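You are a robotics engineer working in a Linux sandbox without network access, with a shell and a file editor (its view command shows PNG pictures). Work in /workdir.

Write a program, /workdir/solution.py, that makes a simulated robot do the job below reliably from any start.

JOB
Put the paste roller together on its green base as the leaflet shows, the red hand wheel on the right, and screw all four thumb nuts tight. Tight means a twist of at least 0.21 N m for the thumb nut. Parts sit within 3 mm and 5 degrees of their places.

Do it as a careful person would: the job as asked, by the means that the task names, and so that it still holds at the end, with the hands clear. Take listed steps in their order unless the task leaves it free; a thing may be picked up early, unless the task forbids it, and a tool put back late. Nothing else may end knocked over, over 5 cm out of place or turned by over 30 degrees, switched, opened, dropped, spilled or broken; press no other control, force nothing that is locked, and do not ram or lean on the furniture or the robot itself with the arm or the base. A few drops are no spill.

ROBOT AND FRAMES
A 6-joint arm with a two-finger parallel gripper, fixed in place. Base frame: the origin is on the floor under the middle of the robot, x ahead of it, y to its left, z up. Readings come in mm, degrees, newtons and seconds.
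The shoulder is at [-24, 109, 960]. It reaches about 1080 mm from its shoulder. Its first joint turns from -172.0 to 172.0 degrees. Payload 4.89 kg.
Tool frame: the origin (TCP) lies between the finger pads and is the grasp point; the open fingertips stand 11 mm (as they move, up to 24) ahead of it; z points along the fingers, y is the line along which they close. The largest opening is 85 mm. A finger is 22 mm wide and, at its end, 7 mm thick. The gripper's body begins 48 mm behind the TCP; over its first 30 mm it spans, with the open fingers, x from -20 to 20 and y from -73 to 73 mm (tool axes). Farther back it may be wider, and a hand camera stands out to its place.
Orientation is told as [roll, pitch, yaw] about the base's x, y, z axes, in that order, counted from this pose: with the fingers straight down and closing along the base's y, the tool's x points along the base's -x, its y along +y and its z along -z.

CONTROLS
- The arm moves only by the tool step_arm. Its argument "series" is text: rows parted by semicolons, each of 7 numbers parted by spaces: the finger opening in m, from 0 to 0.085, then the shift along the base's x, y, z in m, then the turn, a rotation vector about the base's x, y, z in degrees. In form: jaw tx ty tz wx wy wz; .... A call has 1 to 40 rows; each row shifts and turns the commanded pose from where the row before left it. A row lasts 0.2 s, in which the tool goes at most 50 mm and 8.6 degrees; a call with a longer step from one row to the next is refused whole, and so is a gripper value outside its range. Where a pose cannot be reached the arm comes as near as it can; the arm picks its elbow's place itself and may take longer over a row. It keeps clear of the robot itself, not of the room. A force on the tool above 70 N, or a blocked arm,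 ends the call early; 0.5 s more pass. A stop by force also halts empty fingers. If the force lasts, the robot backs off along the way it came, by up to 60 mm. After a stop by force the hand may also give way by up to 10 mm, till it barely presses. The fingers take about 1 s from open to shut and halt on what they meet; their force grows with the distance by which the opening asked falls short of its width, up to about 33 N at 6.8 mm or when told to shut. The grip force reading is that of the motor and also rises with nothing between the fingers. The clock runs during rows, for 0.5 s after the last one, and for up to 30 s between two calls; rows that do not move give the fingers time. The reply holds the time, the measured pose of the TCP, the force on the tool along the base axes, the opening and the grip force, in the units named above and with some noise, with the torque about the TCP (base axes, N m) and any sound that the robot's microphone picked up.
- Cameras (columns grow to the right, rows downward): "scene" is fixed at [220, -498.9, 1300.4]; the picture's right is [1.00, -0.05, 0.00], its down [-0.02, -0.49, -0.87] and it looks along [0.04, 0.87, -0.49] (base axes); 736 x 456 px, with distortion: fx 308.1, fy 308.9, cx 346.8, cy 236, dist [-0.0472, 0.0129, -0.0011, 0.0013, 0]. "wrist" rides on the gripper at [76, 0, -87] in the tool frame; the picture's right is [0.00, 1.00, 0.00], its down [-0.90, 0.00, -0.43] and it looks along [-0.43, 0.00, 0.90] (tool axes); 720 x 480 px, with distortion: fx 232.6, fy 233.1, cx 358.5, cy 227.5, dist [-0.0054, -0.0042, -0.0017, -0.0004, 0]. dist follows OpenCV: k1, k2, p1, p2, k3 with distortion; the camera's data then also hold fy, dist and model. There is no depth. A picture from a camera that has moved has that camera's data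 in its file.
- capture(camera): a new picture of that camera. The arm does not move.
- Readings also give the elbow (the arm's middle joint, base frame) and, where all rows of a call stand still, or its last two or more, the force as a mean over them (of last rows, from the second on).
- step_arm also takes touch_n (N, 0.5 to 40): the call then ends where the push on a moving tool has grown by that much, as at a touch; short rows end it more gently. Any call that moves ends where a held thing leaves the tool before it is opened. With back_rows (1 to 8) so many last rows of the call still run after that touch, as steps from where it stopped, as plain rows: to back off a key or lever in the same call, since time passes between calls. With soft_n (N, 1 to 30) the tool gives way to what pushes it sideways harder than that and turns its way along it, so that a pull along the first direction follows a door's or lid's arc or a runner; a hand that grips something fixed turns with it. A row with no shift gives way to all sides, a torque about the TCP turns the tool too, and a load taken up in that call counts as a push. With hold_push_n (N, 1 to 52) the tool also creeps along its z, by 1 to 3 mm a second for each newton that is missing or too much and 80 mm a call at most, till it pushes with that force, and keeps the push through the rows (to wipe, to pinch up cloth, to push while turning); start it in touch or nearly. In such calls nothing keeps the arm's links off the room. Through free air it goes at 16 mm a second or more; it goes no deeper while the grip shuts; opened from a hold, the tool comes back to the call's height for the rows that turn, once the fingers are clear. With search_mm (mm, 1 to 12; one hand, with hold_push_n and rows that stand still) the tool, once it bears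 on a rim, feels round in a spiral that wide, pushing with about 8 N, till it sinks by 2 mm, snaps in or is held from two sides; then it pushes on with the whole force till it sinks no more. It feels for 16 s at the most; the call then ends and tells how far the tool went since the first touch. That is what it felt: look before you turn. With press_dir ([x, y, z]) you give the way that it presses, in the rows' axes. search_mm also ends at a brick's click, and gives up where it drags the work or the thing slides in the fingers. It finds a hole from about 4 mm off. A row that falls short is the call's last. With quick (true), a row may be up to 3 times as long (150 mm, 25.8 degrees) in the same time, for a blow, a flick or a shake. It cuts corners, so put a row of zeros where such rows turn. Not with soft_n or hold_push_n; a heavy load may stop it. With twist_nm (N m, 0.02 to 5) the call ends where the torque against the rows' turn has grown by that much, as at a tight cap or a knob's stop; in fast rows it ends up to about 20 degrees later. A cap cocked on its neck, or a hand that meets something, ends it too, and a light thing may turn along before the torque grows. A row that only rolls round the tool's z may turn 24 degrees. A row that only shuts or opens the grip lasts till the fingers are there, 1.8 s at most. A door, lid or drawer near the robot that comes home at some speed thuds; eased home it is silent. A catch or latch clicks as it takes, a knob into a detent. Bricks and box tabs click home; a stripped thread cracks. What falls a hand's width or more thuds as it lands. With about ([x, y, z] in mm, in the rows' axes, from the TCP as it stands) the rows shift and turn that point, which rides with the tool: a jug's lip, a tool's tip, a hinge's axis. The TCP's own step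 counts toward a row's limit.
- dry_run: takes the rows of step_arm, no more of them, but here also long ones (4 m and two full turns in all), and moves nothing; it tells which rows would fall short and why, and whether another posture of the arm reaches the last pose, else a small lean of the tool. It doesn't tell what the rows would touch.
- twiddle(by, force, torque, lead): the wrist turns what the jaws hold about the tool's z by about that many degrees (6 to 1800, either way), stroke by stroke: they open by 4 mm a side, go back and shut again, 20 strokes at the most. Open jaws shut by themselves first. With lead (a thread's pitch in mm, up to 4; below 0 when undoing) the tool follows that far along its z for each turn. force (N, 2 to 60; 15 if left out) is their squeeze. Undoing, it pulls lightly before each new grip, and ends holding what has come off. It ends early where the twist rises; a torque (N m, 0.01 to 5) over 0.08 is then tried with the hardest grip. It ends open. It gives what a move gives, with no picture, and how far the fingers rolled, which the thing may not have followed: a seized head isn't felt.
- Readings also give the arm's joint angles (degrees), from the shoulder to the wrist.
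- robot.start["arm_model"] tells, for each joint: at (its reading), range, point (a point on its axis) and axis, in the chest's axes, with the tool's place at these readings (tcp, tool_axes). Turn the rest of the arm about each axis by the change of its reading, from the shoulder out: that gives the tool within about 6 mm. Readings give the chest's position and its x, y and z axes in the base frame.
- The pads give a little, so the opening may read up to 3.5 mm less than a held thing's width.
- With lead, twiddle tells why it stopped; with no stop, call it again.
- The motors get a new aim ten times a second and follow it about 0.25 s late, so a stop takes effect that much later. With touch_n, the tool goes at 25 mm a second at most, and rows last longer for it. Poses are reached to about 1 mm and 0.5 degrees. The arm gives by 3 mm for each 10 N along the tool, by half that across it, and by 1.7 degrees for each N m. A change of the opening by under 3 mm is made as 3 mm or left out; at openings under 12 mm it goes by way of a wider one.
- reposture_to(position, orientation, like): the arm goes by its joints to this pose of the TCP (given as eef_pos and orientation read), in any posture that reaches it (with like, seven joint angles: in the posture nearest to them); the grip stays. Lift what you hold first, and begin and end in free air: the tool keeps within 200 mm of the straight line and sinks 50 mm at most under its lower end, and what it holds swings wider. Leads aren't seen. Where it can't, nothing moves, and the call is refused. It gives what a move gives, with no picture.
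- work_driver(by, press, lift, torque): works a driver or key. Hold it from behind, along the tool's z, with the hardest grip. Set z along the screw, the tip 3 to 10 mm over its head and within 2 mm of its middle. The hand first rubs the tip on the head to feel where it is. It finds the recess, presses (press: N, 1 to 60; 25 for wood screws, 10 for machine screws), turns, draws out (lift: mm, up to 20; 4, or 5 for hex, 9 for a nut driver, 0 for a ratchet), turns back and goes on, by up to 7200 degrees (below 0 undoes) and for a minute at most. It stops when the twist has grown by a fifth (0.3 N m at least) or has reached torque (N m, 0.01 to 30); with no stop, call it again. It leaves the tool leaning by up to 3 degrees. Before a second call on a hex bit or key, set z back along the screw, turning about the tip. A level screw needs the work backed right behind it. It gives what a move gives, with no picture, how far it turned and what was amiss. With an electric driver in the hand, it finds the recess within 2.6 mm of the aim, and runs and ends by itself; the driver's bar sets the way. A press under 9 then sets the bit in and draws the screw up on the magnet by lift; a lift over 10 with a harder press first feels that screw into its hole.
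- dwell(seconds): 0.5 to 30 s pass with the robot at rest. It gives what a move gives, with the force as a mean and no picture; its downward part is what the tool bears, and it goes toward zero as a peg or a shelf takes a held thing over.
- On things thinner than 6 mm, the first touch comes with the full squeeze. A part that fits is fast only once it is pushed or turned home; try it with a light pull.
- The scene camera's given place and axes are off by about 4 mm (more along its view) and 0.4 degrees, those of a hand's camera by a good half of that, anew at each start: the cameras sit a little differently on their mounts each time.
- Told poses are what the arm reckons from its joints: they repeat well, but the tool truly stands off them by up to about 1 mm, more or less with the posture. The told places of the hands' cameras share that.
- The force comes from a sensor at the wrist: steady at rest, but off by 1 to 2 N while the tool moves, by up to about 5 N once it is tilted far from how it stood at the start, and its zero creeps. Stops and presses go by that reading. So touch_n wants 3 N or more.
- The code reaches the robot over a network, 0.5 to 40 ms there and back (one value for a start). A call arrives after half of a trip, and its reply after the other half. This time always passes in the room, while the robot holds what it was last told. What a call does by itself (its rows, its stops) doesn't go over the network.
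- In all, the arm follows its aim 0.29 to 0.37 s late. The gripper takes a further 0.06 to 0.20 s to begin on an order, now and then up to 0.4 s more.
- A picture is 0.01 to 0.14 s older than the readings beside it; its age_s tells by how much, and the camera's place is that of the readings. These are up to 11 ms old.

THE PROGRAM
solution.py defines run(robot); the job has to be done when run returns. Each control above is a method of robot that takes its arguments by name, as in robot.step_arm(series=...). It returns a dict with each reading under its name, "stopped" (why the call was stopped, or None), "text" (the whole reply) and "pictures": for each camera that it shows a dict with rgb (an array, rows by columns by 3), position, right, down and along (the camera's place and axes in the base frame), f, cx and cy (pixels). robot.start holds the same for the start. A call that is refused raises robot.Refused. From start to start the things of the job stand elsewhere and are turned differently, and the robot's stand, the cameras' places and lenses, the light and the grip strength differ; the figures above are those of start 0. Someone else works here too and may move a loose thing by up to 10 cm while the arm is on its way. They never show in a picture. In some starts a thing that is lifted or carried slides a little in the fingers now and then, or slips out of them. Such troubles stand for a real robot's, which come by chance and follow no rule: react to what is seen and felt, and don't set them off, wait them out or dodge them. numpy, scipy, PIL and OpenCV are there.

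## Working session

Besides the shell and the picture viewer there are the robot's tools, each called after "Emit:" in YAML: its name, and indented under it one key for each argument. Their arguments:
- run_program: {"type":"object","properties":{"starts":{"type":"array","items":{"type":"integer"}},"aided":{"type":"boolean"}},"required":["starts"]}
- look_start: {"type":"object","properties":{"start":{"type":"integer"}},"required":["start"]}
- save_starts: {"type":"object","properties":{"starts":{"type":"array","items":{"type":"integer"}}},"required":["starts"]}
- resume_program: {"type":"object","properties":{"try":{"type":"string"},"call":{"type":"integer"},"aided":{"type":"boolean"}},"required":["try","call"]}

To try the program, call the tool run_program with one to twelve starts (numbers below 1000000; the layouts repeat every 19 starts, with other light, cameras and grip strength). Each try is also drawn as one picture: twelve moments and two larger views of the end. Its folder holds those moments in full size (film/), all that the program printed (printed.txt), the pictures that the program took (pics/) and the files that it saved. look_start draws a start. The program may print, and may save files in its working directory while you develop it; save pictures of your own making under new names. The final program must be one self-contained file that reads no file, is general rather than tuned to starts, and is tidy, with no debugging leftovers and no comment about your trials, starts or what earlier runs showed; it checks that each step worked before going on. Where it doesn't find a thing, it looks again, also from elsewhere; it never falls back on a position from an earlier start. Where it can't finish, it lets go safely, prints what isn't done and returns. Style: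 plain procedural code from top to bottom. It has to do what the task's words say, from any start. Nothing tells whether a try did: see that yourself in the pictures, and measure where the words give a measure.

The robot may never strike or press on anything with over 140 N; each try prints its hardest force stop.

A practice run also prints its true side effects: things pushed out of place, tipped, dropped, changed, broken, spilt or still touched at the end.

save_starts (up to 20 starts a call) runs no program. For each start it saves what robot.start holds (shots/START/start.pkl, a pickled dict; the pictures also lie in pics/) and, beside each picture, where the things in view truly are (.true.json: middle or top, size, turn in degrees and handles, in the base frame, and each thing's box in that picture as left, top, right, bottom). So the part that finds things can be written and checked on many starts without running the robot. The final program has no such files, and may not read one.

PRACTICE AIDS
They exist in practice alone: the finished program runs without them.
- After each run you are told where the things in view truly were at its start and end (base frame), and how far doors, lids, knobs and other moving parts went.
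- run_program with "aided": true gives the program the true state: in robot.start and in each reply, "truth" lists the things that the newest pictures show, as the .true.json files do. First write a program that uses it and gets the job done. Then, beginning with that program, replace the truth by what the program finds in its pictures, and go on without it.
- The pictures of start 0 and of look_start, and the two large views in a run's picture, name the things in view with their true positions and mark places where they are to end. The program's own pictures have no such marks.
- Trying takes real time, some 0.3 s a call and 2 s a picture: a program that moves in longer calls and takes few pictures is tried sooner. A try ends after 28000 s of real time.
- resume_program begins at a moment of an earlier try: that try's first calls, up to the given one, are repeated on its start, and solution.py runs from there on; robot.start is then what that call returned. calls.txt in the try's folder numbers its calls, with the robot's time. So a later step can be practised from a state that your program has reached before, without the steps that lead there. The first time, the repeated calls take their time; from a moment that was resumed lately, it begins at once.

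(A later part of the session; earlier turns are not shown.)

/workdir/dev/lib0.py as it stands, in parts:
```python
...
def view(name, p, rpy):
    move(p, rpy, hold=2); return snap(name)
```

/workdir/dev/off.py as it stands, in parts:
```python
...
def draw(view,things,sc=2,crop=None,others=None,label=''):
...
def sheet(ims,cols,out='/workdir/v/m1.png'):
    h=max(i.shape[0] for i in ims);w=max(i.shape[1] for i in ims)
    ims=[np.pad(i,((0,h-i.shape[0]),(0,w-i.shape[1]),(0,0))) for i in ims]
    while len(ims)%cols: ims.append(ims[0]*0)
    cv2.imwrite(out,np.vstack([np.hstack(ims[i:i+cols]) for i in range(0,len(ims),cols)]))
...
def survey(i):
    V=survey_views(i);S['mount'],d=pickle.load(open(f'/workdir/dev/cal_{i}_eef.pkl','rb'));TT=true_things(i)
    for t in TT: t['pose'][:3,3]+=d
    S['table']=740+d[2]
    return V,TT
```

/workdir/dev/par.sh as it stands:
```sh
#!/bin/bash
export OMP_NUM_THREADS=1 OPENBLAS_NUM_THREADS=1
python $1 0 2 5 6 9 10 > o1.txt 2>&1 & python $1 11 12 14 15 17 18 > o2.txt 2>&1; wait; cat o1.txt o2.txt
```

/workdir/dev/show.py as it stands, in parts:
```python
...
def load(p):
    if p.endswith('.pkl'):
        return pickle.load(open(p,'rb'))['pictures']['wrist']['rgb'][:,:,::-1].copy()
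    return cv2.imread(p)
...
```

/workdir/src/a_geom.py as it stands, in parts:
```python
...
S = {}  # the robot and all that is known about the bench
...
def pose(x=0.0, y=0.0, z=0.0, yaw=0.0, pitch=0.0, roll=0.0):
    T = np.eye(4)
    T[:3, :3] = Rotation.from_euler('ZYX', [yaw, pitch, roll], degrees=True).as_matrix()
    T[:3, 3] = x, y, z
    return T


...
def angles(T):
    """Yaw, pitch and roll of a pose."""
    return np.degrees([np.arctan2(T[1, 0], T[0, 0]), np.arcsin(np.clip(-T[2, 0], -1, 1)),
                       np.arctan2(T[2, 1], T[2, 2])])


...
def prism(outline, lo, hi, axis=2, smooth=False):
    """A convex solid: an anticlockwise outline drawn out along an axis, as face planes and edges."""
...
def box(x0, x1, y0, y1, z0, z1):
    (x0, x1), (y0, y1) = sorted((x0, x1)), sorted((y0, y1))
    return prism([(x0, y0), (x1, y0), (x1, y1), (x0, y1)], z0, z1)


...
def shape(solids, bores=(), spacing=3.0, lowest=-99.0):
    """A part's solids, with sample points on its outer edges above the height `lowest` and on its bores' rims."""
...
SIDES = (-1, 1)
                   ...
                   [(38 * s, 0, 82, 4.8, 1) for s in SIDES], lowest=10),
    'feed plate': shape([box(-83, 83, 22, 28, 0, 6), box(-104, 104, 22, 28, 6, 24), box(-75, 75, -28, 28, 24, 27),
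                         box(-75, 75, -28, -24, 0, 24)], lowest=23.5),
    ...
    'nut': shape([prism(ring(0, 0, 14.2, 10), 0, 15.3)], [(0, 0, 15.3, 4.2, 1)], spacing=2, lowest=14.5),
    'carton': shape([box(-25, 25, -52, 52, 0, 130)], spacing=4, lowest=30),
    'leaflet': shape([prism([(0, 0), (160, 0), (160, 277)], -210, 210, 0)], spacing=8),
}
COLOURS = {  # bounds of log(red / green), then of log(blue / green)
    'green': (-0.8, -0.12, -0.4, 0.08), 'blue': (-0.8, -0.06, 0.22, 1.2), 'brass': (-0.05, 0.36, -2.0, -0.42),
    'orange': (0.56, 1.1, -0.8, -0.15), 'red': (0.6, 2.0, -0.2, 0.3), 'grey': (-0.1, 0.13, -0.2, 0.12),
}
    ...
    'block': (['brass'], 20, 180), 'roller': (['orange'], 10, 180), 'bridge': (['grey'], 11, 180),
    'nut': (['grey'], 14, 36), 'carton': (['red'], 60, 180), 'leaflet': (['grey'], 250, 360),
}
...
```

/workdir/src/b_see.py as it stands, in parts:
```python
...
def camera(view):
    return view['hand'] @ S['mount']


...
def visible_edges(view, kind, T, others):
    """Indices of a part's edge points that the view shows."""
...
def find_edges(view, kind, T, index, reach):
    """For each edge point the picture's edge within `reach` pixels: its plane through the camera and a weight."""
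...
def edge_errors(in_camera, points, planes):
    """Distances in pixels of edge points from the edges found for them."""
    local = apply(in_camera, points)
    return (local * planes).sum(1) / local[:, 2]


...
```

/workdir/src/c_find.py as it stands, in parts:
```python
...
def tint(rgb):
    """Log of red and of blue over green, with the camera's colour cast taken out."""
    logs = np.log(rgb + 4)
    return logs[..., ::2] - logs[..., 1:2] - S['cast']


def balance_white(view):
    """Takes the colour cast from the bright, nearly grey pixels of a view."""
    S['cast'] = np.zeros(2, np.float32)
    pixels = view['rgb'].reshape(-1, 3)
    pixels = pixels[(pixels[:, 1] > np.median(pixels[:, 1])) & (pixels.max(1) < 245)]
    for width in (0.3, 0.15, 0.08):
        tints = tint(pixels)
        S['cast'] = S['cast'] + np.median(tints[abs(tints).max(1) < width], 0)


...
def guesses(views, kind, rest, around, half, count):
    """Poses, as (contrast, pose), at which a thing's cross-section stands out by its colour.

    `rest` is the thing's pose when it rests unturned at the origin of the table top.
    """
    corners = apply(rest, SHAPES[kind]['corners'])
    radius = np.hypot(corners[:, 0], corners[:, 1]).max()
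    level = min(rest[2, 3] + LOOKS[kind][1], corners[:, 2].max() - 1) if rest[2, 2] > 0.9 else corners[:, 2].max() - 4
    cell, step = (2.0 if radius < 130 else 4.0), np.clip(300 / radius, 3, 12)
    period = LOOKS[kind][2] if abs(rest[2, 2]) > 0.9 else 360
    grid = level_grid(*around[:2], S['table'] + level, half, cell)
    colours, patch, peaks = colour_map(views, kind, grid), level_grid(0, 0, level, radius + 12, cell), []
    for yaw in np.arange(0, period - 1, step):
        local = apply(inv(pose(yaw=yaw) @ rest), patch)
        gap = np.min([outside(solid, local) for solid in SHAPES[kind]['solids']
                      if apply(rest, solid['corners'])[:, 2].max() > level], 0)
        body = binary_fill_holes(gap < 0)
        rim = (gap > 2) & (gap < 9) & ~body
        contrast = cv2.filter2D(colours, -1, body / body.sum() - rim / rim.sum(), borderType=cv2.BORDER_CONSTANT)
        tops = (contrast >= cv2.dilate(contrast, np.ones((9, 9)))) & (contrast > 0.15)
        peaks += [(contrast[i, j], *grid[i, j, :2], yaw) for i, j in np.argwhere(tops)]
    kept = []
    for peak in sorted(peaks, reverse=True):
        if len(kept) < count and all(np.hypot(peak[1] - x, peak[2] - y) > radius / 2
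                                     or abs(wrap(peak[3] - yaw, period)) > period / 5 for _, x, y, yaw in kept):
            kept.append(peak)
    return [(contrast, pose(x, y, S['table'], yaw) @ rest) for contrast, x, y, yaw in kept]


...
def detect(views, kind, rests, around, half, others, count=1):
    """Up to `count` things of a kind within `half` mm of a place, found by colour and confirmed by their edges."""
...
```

View /workdir/v/m1.png

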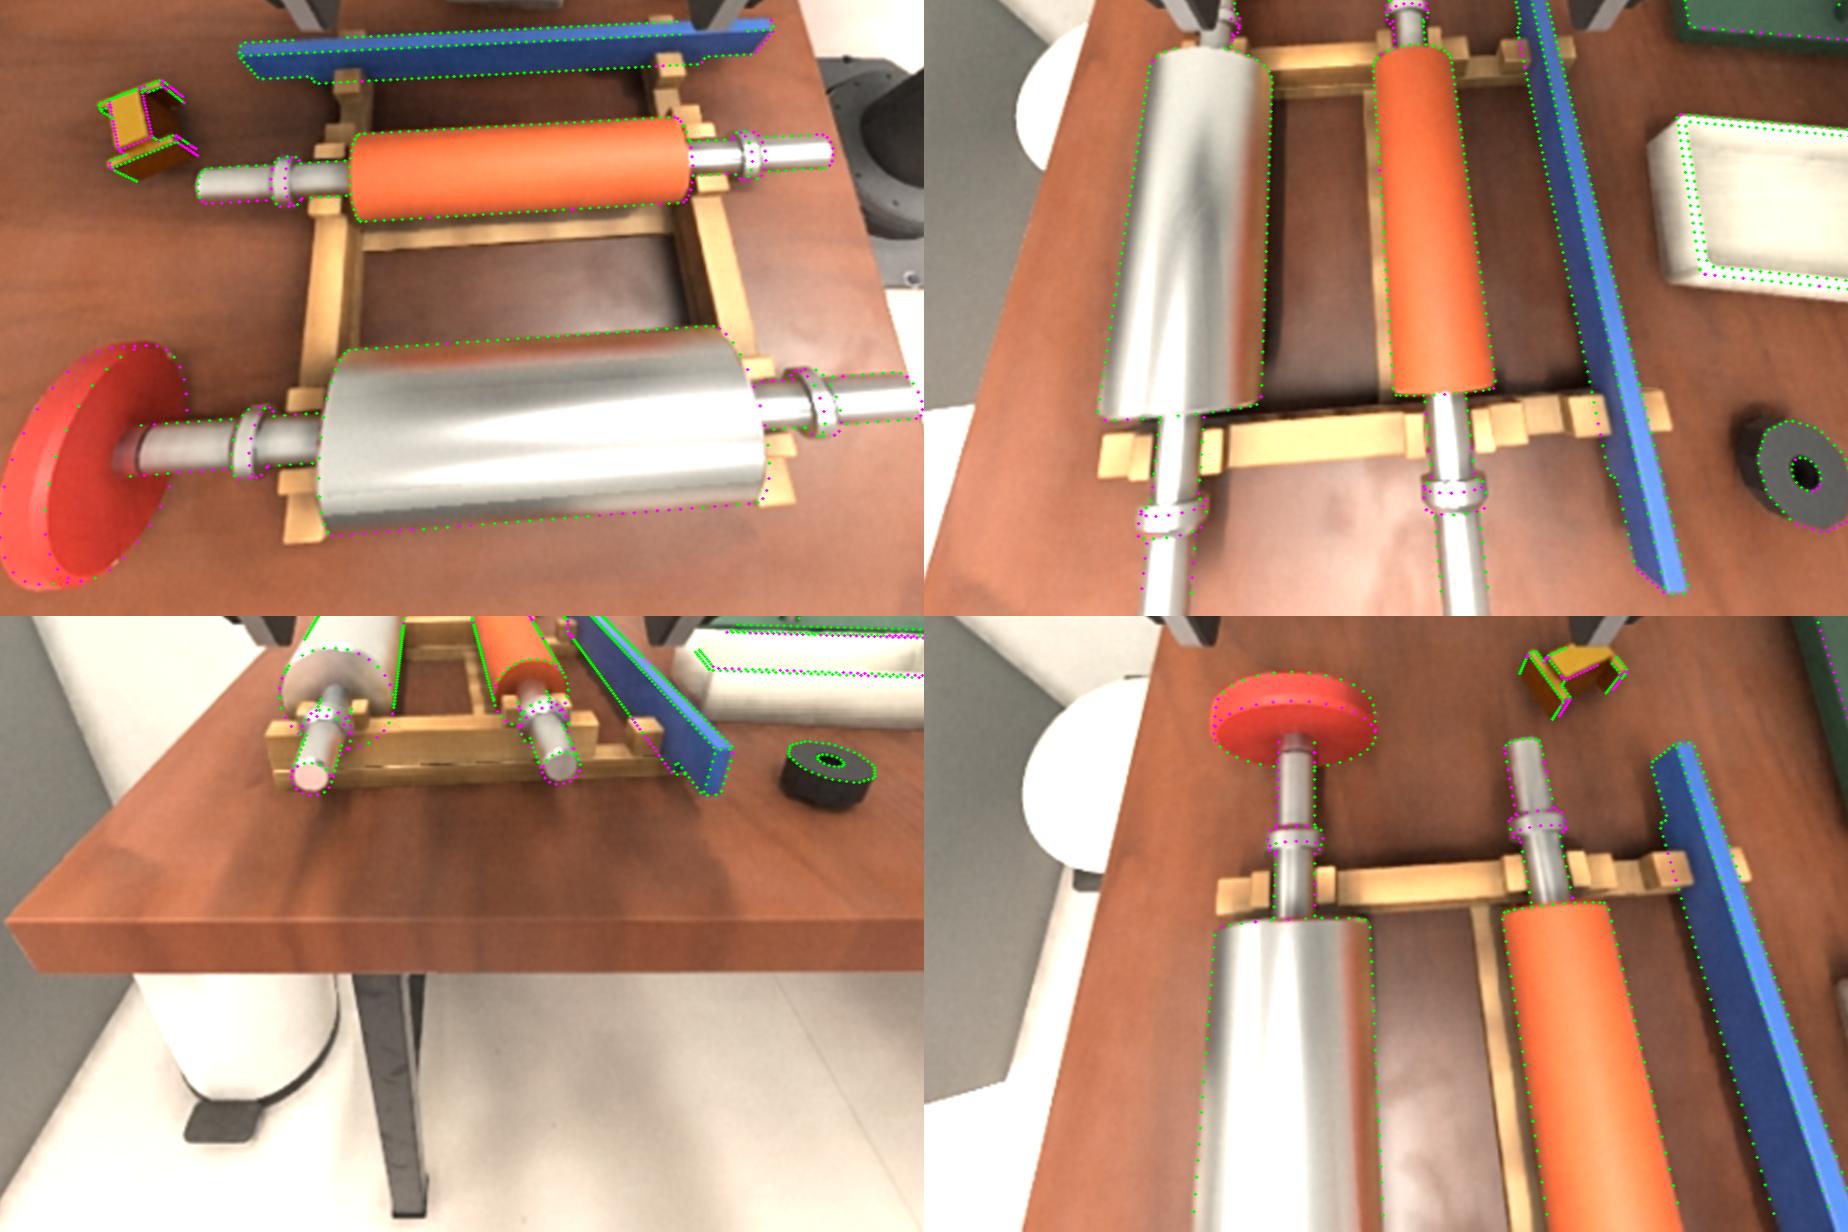

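```bash
cd /workdir; python - <<'E'
s=open('src/a_geom.py').read()
i=s.index("COLOURS =");j=s.index("LOOKS =")
s=s[:i]+'''COLOURS = {  # bounds of log(red / green), of log(blue / green) and of log(green / white)
    'green': (-0.8, -0.12, -0.4, 0.08, -9, 9), 'blue': (-0.8, -0.06, 0.22, 1.2, -9, 9),
    'brass': (-0.05, 0.36, -2.0, -0.42, -9, 9), 'orange': (0.56, 1.1, -0.8, -0.15, -9, 9),
    'red': (0.6, 2.0, -0.2, 0.3, -9, 9), 'grey': (-0.1, 0.13, -0.2, 0.12, -9, 9),
    'black': (-0.1, 0.15, -0.2, 0.12, -9, -0.35),
}
'''+s[j:]
s=s.replace("'nut': (['grey']","'nut': (['black']")
s=s.replace("    'carton': shape","    'rack': shape([box(58 * s, 68 * s, -70, 100, -32, 2) for s in SIDES]),\n    'carton': shape")
open('src/a_geom.py','w').write(s)
s=open('src/c_find.py').read()
s=s.replace('''    """Log of red and of blue over green, with the camera's colour cast taken out."""
    logs = np.log(rgb + 4)
    return logs[..., ::2] - logs[..., 1:2] - S['cast']
''','''    """Colours in the terms of COLOURS."""
    return np.log((rgb + 4) / S['white']) @ np.array([[1, 0, 0], [-1, -1, 1], [0, 1, 0]], np.float32)
''')
s=s.replace('''    """Takes the colour cast from the bright, nearly grey pixels of a view."""
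    S['cast'] = np.zeros(2, np.float32)
''','''    """Takes the camera's white from the bright, nearly grey pixels of a view."""
    S['white'] = 1
''').replace('''        tints = tint(pixels)
        S['cast'] = S['cast'] + np.median(tints[abs(tints).max(1) < width], 0)
''','''        S['white'] = np.median(pixels[abs(tint(pixels)[:, :2]).max(1) < width], 0) + 4
''')
open('src/c_find.py','w').write(s)
E
cd dev; cat > t8.py <<'E'
from off import *
ALL=pickle.load(open('colours.pkl','rb'))
for i in map(int,sys.argv[1:]):
    V,TT=survey(i);balance_white(V[0]);b=TT[0]['pose'][:3,3];o=''
    o+=' nut%s table%s bridge%s'%(np.percentile(tint(ALL[i]['nut'])[:,2],[50,95]),np.median(tint(ALL[i]['table']),0),np.median(tint(ALL[i]['bridge']),0));FF=[]
    for kind in ('carton','leaflet'):
        G=guesses(V,kind,pose(),b+[0,-100,0],600,2)
        F=detect(V,kind,[pose()],b+[0,-100,0],600,TT,1);FF+=F or [{'kind':kind,'pose':G[0][1]}]
        o+='\n   %s'%kind+''.join(' g%.2f %s %.0f'%(c,(T[:2,3]-b[:2]).round(),angles(T)[0]) for c,T in G)+''.join(' => %.2f %s %.0f'%(f['score'],(f['pose'][:2,3]-b[:2]).round(),angles(f['pose'])[0]) for f in F)
    print(i,S['white'].round(),o,flush=True)
    if i==14: sheet([draw(V[k],FF,1.3) for k in (0,1,7,8)],2)
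E
./par.sh t8.py
```

```text
0 [157. 145. 136.]  nut[-0.95 -0.59] table[ 0.4  -0.22 -1.12] bridge[-0.02  0.03 -0.2 ]
   carton g0.51 [-416. -224.] 130 g0.47 [ -48. -478.] 47
   leaflet g0.60 [-436. -304.] -90 g0.57 [-428. -120.] -93
2 [145. 139. 128.]  nut[-0.69 -0.36] table[ 0.42 -0.22 -0.96] bridge[-0.01  0.03 -0.15]
   carton g0.55 [-384. -210.] 125 g0.50 [-404. -222.] 88
   leaflet g0.62 [-120. -140.] 87 g0.61 [-424. -120.] -93
5 [149. 144. 137.]  nut[-0.78 -0.48] table[ 0.41 -0.21 -0.98] bridge[-0.    0.01 -0.12]
   carton g0.44 [ -38. -446.] 57 g0.43 [-408. -206.] 120
   leaflet g0.63 [-424.  116.] -87 g0.63 [-424.  -80.] -93
6 [149. 137. 119.]  nut[-0.8  -0.46] table[ 0.39 -0.23 -0.99] bridge[-0.05  0.03 -0.04]
   carton g0.50 [ -38. -488.] 31 g0.47 [-482. -232.] 135
   leaflet g0.46 [-544.  -52.] -90 g0.44 [-112. -244.] 90
9 [157. 156. 156.]  nut[-0.83 -0.51] table[ 0.38 -0.19 -1.03] bridge[-0.02 -0.   -0.12]
   carton g0.52 [-406. -220.] 125 g0.46 [ -40. -474.] 47
   leaflet g0.53 [-436. -128.] -90 g0.48 [-132.  -32.] 90
10 [159. 158. 159.]  nut[-0.87 -0.61] table[ 0.39 -0.2  -1.07] bridge[-0.01  0.   -0.21]
   carton g0.47 [ -46. -486.] 47 g0.45 [ -52. -484.] 10
   leaflet g0.62 [-436. -300.] -90 g0.59 [-124. -140.] 87
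11 [128. 136. 136.]  nut[-0.77 -0.44] table[ 0.38 -0.21 -0.95] bridge[-0.03  0.02 -0.11]
   carton g0.50 [ -42. -470.] 31 g0.45 [ -48. -466.] 68 => 0.26 [ -44. -503.] 134
   leaflet g0.47 [-548.  -72.] -90 g0.42 [-240.  -36.] 90
12 [125. 112. 104.]  nut[-0.84 -0.57] table[ 0.41 -0.23 -1.  ] bridge[-0.02  0.02 -0.2 ]
   carton g0.48 [ -28. -464.] 21 g0.46 [ -32. -460.] 57
   leaflet g0.66 [-124.  120.] 90 g0.65 [-428.  120.] -90
14 [175. 162. 154.]  nut[-0.86 -0.46] table[ 0.4  -0.22 -0.93] bridge[-0.03  0.   -0.14]
   carton g0.50 [ -22. -480.] 31 g0.48 [-456. -226.] 125
   leaflet g0.43 [ -88. -240.] 90 g0.41 [-396. -428.] -90
15 [142. 139. 132.]  nut[-0.77 -0.58] table[ 0.39 -0.21 -0.92] bridge[-0.02  0.02 -0.12]
   carton g0.45 [ -28. -460.] 52 g0.45 [-404. -216.] 125
   leaflet g0.60 [-116. -136.] 87 g0.59 [-420. -120.] -93
17 [169. 158. 153.]  nut[-0.88 -0.47] table[ 0.39 -0.22 -0.92] bridge[-0.03 -0.02 -0.2 ]
   carton g0.51 [ -14. -492.] 36 g0.40 [ -18. -526.] 135 => 0.27 [ -17. -528.] 133
   leaflet g0.37 [ 168. -444.] 126 g0.34 [ -52. -660.] -54
18 [158. 155. 147.]  nut[-0.88 -0.55] table[ 0.39 -0.22 -1.06] bridge[-0.02  0.01 -0.37]
   carton g0.45 [ -38. -466.] 47 g0.44 [-392. -206.] 125
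   leaflet g0.62 [-128. -136.] 90 g0.60 [-432. -136.] -90
```

View /workdir/v/m1.png

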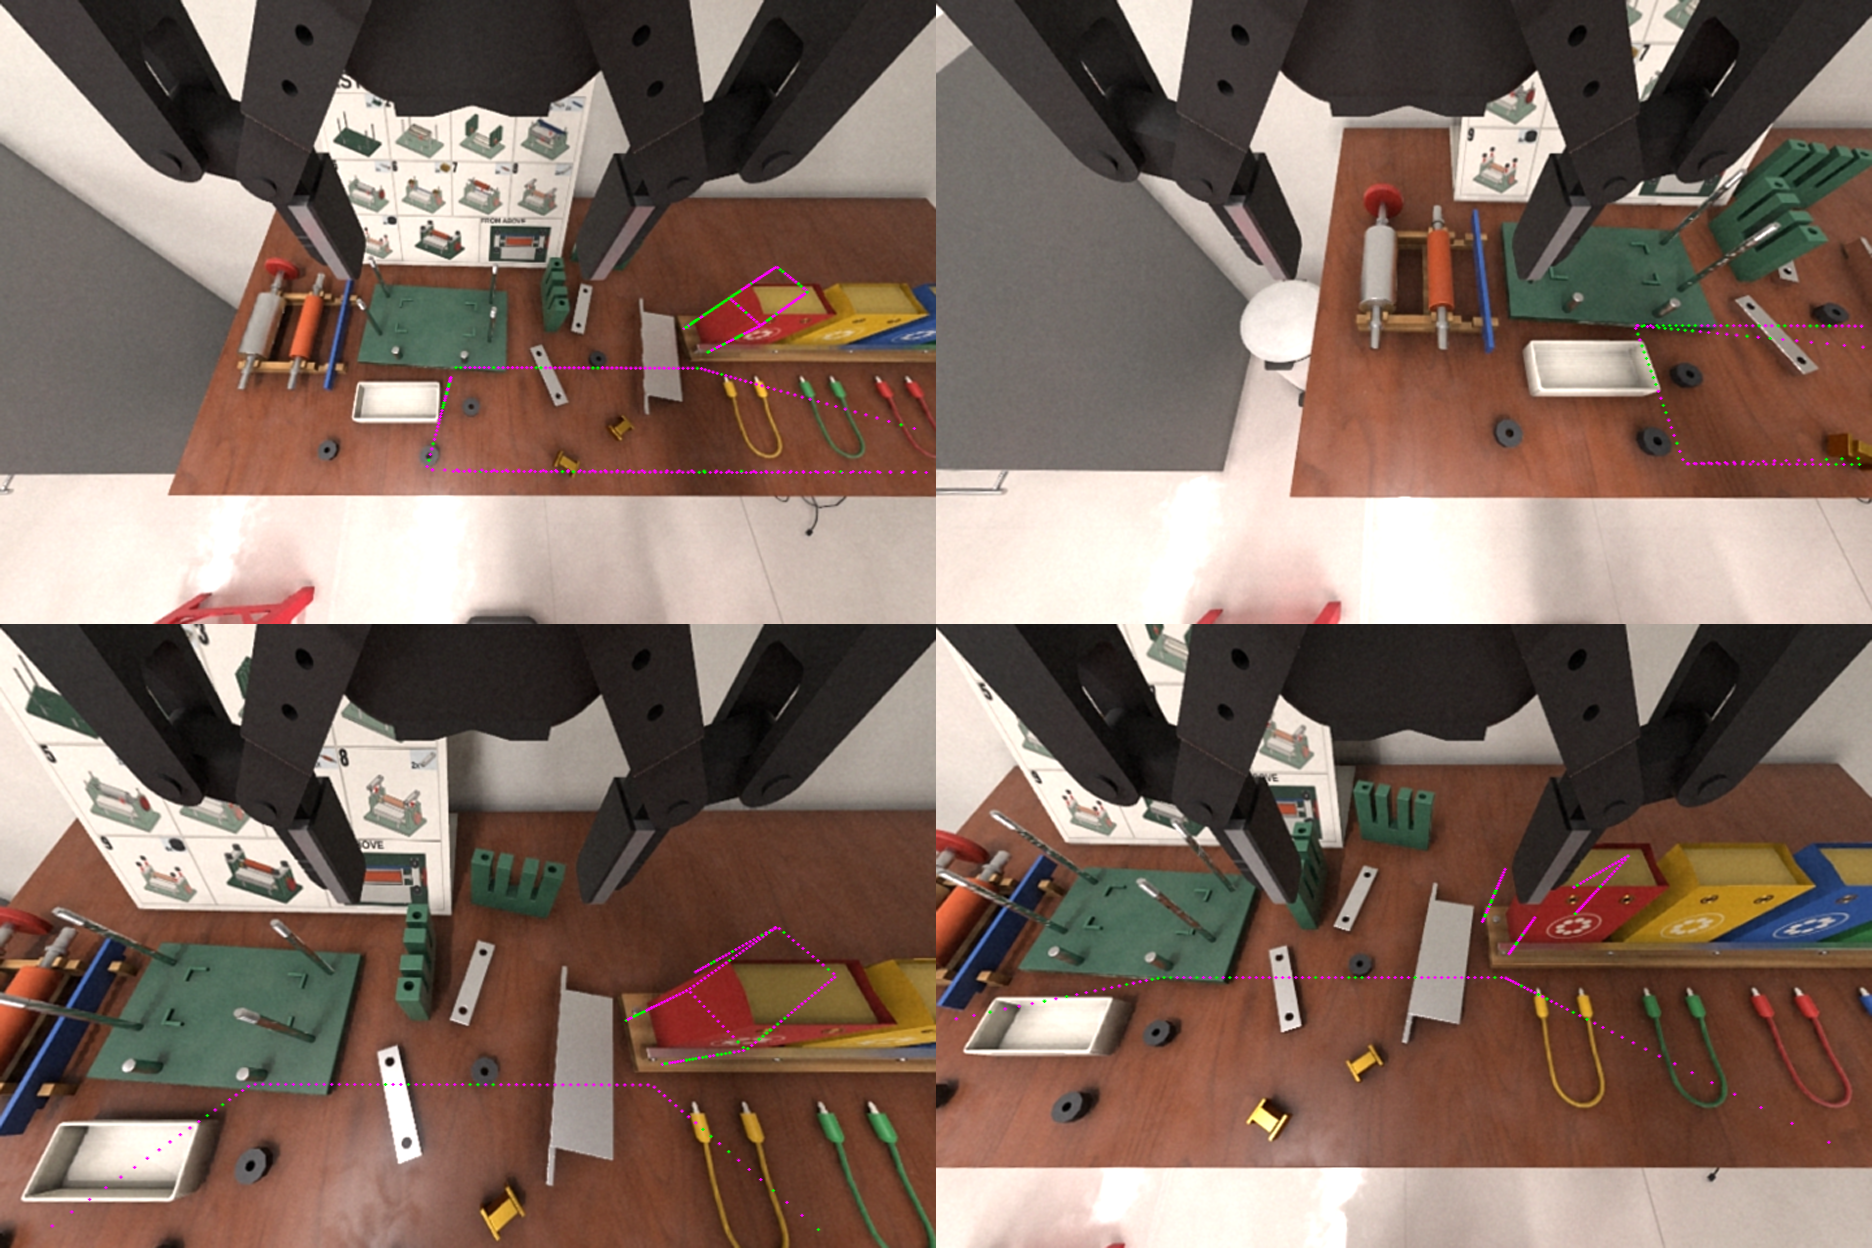

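```bash
cd /workdir; python - <<'E'
s=open('src/a_geom.py').read()
s=s.replace("shape([box(-25, 25, -52, 52, 0, 130)], spacing=4, lowest=30)","shape([box(-24, 24, -49, 49, 0, 130)], lowest=129)")
s=s.replace("shape([prism([(0, 0), (160, 0), (160, 277)], -210, 210, 0)], spacing=8)","shape([prism([(0, 0), (10, 0), (160, 260), (150, 260)], -210, 210, 0)], spacing=8)")
s=s.replace("'carton': (['red'], 60, 180), 'leaflet': (['grey'], 250, 360)","'carton': (['tan'], 129, 180), 'leaflet': (['grey'], 1, 360)")
s=s.replace("-9, -0.35),\n","-9, -0.35), 'tan': (0.0, 0.22, -0.8, -0.3, -9, 9),\n")
open('src/a_geom.py','w').write(s)
s=open('src/c_find.py').read()
s=s.replace("S['table'] + level, half, cell)\n","S['table'] + level, half + radius + 12, cell)\n    within = abs(grid[..., :2] - around[:2]).max(-1) < half\n")
s=s.replace("& (contrast > 0.15)\n","& (contrast > 0.15) & within\n")
open('src/c_find.py','w').write(s)
s=open('dev/t8.py').read()
s=s.replace("for kind in ('carton','leaflet'):","for kind,c,h in (('carton',b+[0,-100,0],500),('leaflet',b+[100,0,0],200)):").replace("b+[0,-100,0],600","c,h").replace("for c,T in G","for cc,T in G").replace("%(c,(T","%(cc,(T").replace("    o+=' nut","    _=' nut").replace("'\\n   %s'","' %s'")
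open('dev/t8.py','w').write(s)
E
cd dev; ./par.sh t8.py
```

```text
0 [157. 145. 136.]  carton g0.78 [ -54. -502.] 0 g0.43 [ -52. -510.] 38 => 0.46 [ -54. -501.] 1 leaflet g0.53 [108.   4.] 90 g0.53 [96.  4.] -90 => 0.53 [97.  4.] -90
2 [145. 139. 128.]  carton g0.77 [ -50. -512.] 0 g0.43 [ -50. -518.] 38 => 0.56 [ -51. -510.] 0 leaflet g0.55 [112.  16.] 90 g0.55 [100.  16.] -90 => 0.56 [100.  17.] -89
5 [149. 144. 137.]  carton g0.79 [ -44. -470.] 0 g0.74 [ -42. -594.] 0 => 0.57 [ -44. -468.] 0 leaflet g0.51 [108.  -4.] 87 g0.50 [100.  28.] -93 => 0.44 [100.  28.] -93
6 [149. 137. 119.]  carton g0.76 [ -46. -508.] 0 g0.43 [ -44. -516.] 38 => 0.65 [ -46. -505.] 0 leaflet g0.45 [104.  16.] -93 g0.45 [116.  24.] 87 => 0.52 [104.  14.] -92
9 [157. 156. 156.]  carton g0.78 [ -46. -498.] 0 g0.44 [ -44. -508.] 38 => 0.46 [ -47. -496.] 0 leaflet g0.54 [120. -20.] 90 g0.54 [108. -20.] -90 => 0.56 [108. -22.] -91
10 [159. 158. 159.]  carton g0.78 [ -54. -510.] 0 g0.44 [ -50. -518.] 38 => 0.36 [ -53. -508.] 0 leaflet g0.56 [116. -32.] 90 g0.56 [104. -32.] -90 => 0.61 [106. -34.] -90
11 [128. 136. 136.]  carton g0.75 [ -50. -492.] 0 g0.44 [ -48. -500.] 38 => 0.60 [ -49. -490.] 0 leaflet g0.44 [104. -48.] 90 g0.44 [ 92. -48.] -90 => 0.47 [ 94. -51.] -90
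12 [125. 112. 104.]  carton g0.78 [ -30. -486.] 0 g0.44 [ -34. -488.] 38 => 0.41 [ -32. -484.] -0 leaflet g0.48 [120.  48.] 93 g0.46 [108.  52.] -87 => 0.53 [109.  53.] -88
14 [175. 162. 154.]  carton g0.78 [ -28. -502.] 0 g0.44 [ -34. -504.] 38 => 0.45 [ -29. -501.] 0 leaflet g0.42 [136. -24.] 90 g0.42 [124. -24.] -90 => 0.55 [126. -25.] -91
15 [142. 139. 132.]  carton g0.79 [ -34. -484.] 0 g0.44 [ -30. -488.] 143 => 0.68 [ -35. -481.] -0 leaflet g0.53 [124. 116.] 90 g0.53 [112. 116.] -90 => 0.56 [114. 119.] -91
17 [169. 158. 153.]  carton g0.73 [ -22. -512.] 0 g0.43 [ -22. -522.] 38 => 0.65 [ -23. -510.] 1 leaflet g0.46 [136. -44.] 90 g0.46 [124. -44.] -90 => 0.48 [126. -44.] -89
18 [158. 155. 147.]  carton g0.80 [ -40. -504.] 0 g0.45 [ -40. -498.] 38 => 0.62 [ -40. -502.] 1 leaflet g0.52 [116. -12.] 90 g0.52 [104. -12.] -90 => 0.57 [106. -15.] -89
```

View /workdir/v/m1.png

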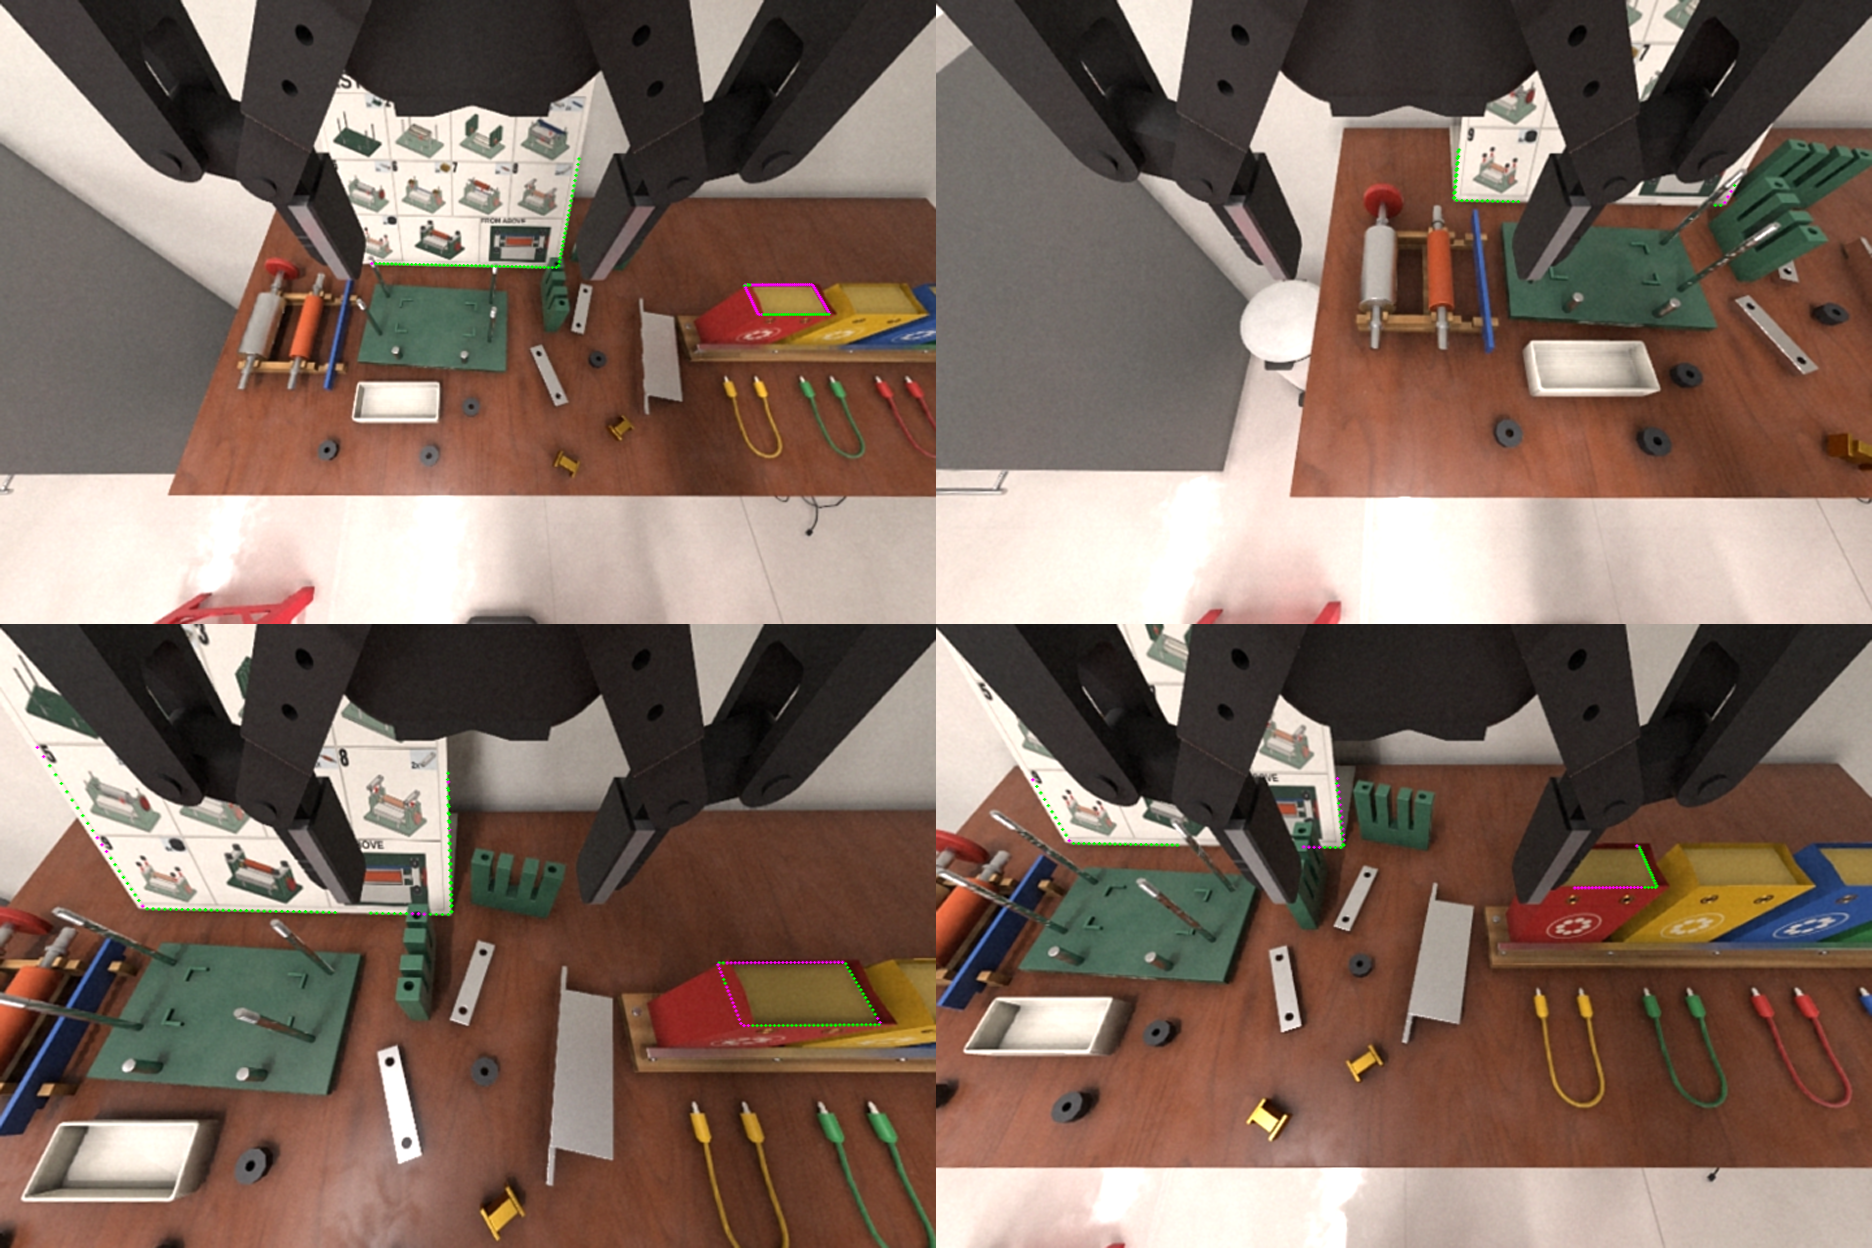

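```bash
cd /workdir/dev; cat > t9.py <<'E'
from off import *
D=[]
for i in (14,17,9,15):
    V,TT=survey(i);balance_white(V[0]);b=TT[0]['pose'][:3,3]
    t=detect(V,'carton',[pose()],b+[-40,-500,0],50,TT,1)[0];D.append((S['mount'],[V[0]]+V[6:],t,TT))
def score(refit=False):
    tot=n=0
    for S['mount'],V,t,TT in D:
        T=fit('carton',t['pose'],V,ON_TABLE)[0] if refit else t['pose']
        for v in V:
            idx=visible_edges(v,'carton',T,[o for o in TT if o['kind']=='feed plate'])
            if len(idx)<3: continue
            pl,w=find_edges(v,'carton',T,idx,2.5);e=edge_errors(inv(camera(v))@T,SHAPES['carton']['points'][idx],pl);tot+=(w*np.exp(-(e/0.9)**2)).sum();n+=len(e)
    return tot/n
def opt(g,p,refit,steps):
    for st in steps:
        for k in p:
            ds=np.arange(-3,4)*st;sc=[]
            for d in ds: SHAPES['carton']=g({**p,k:p[k]+d});sc.append(score(refit))
            p[k]=round(float(p[k]+ds[np.argmax(sc)]),1)
    SHAPES['carton']=g(p);print(p,max(sc));return p
p=opt(lambda p:shape([box(-p['x'],p['x'],-p['y'],p['y'],0,p['h'])],lowest=p['h']-1),dict(h=135,x=25,y=50),True,(1,.5))
for S['mount'],V,t,TT in D: t['pose']=fit('carton',t['pose'],V,ON_TABLE)[0]
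B=box(-p['x'],p['x'],-p['y'],p['y'],0,p['h'])
q=opt(lambda q:shape([B,box(q['x0'],q['x1'],-50,q['y'],0,q['h']),box(q['r0'],q['r1'],-50,q['ry'],q['h'],q['rh'])],lowest=5),dict(x0=-52,x1=35,y=75,h=16,r0=-40,r1=-28,ry=62,rh=24),False,(2,1,1))
S['mount'],V,t,TT=D[0];a=draw(V[2],[t],4,(440,180,700,320));S['mount'],V,t,TT=D[3]
sheet([a]+[draw(V[k],[t],4,c) for k,c in ((2,(440,250,700,400)),(4,(440,100,700,250)))],2)
E
python t9.py
```

```text
{'h': 131.5, 'x': 25.0, 'y': 45.5} 0.5953730912996416
{'x0': -50.0, 'x1': 34.0, 'y': 71.0, 'h': 14.0, 'r0': -34.0, 'r1': -26.0, 'ry': 61.0, 'rh': 27.0} 0.513537879892155
```

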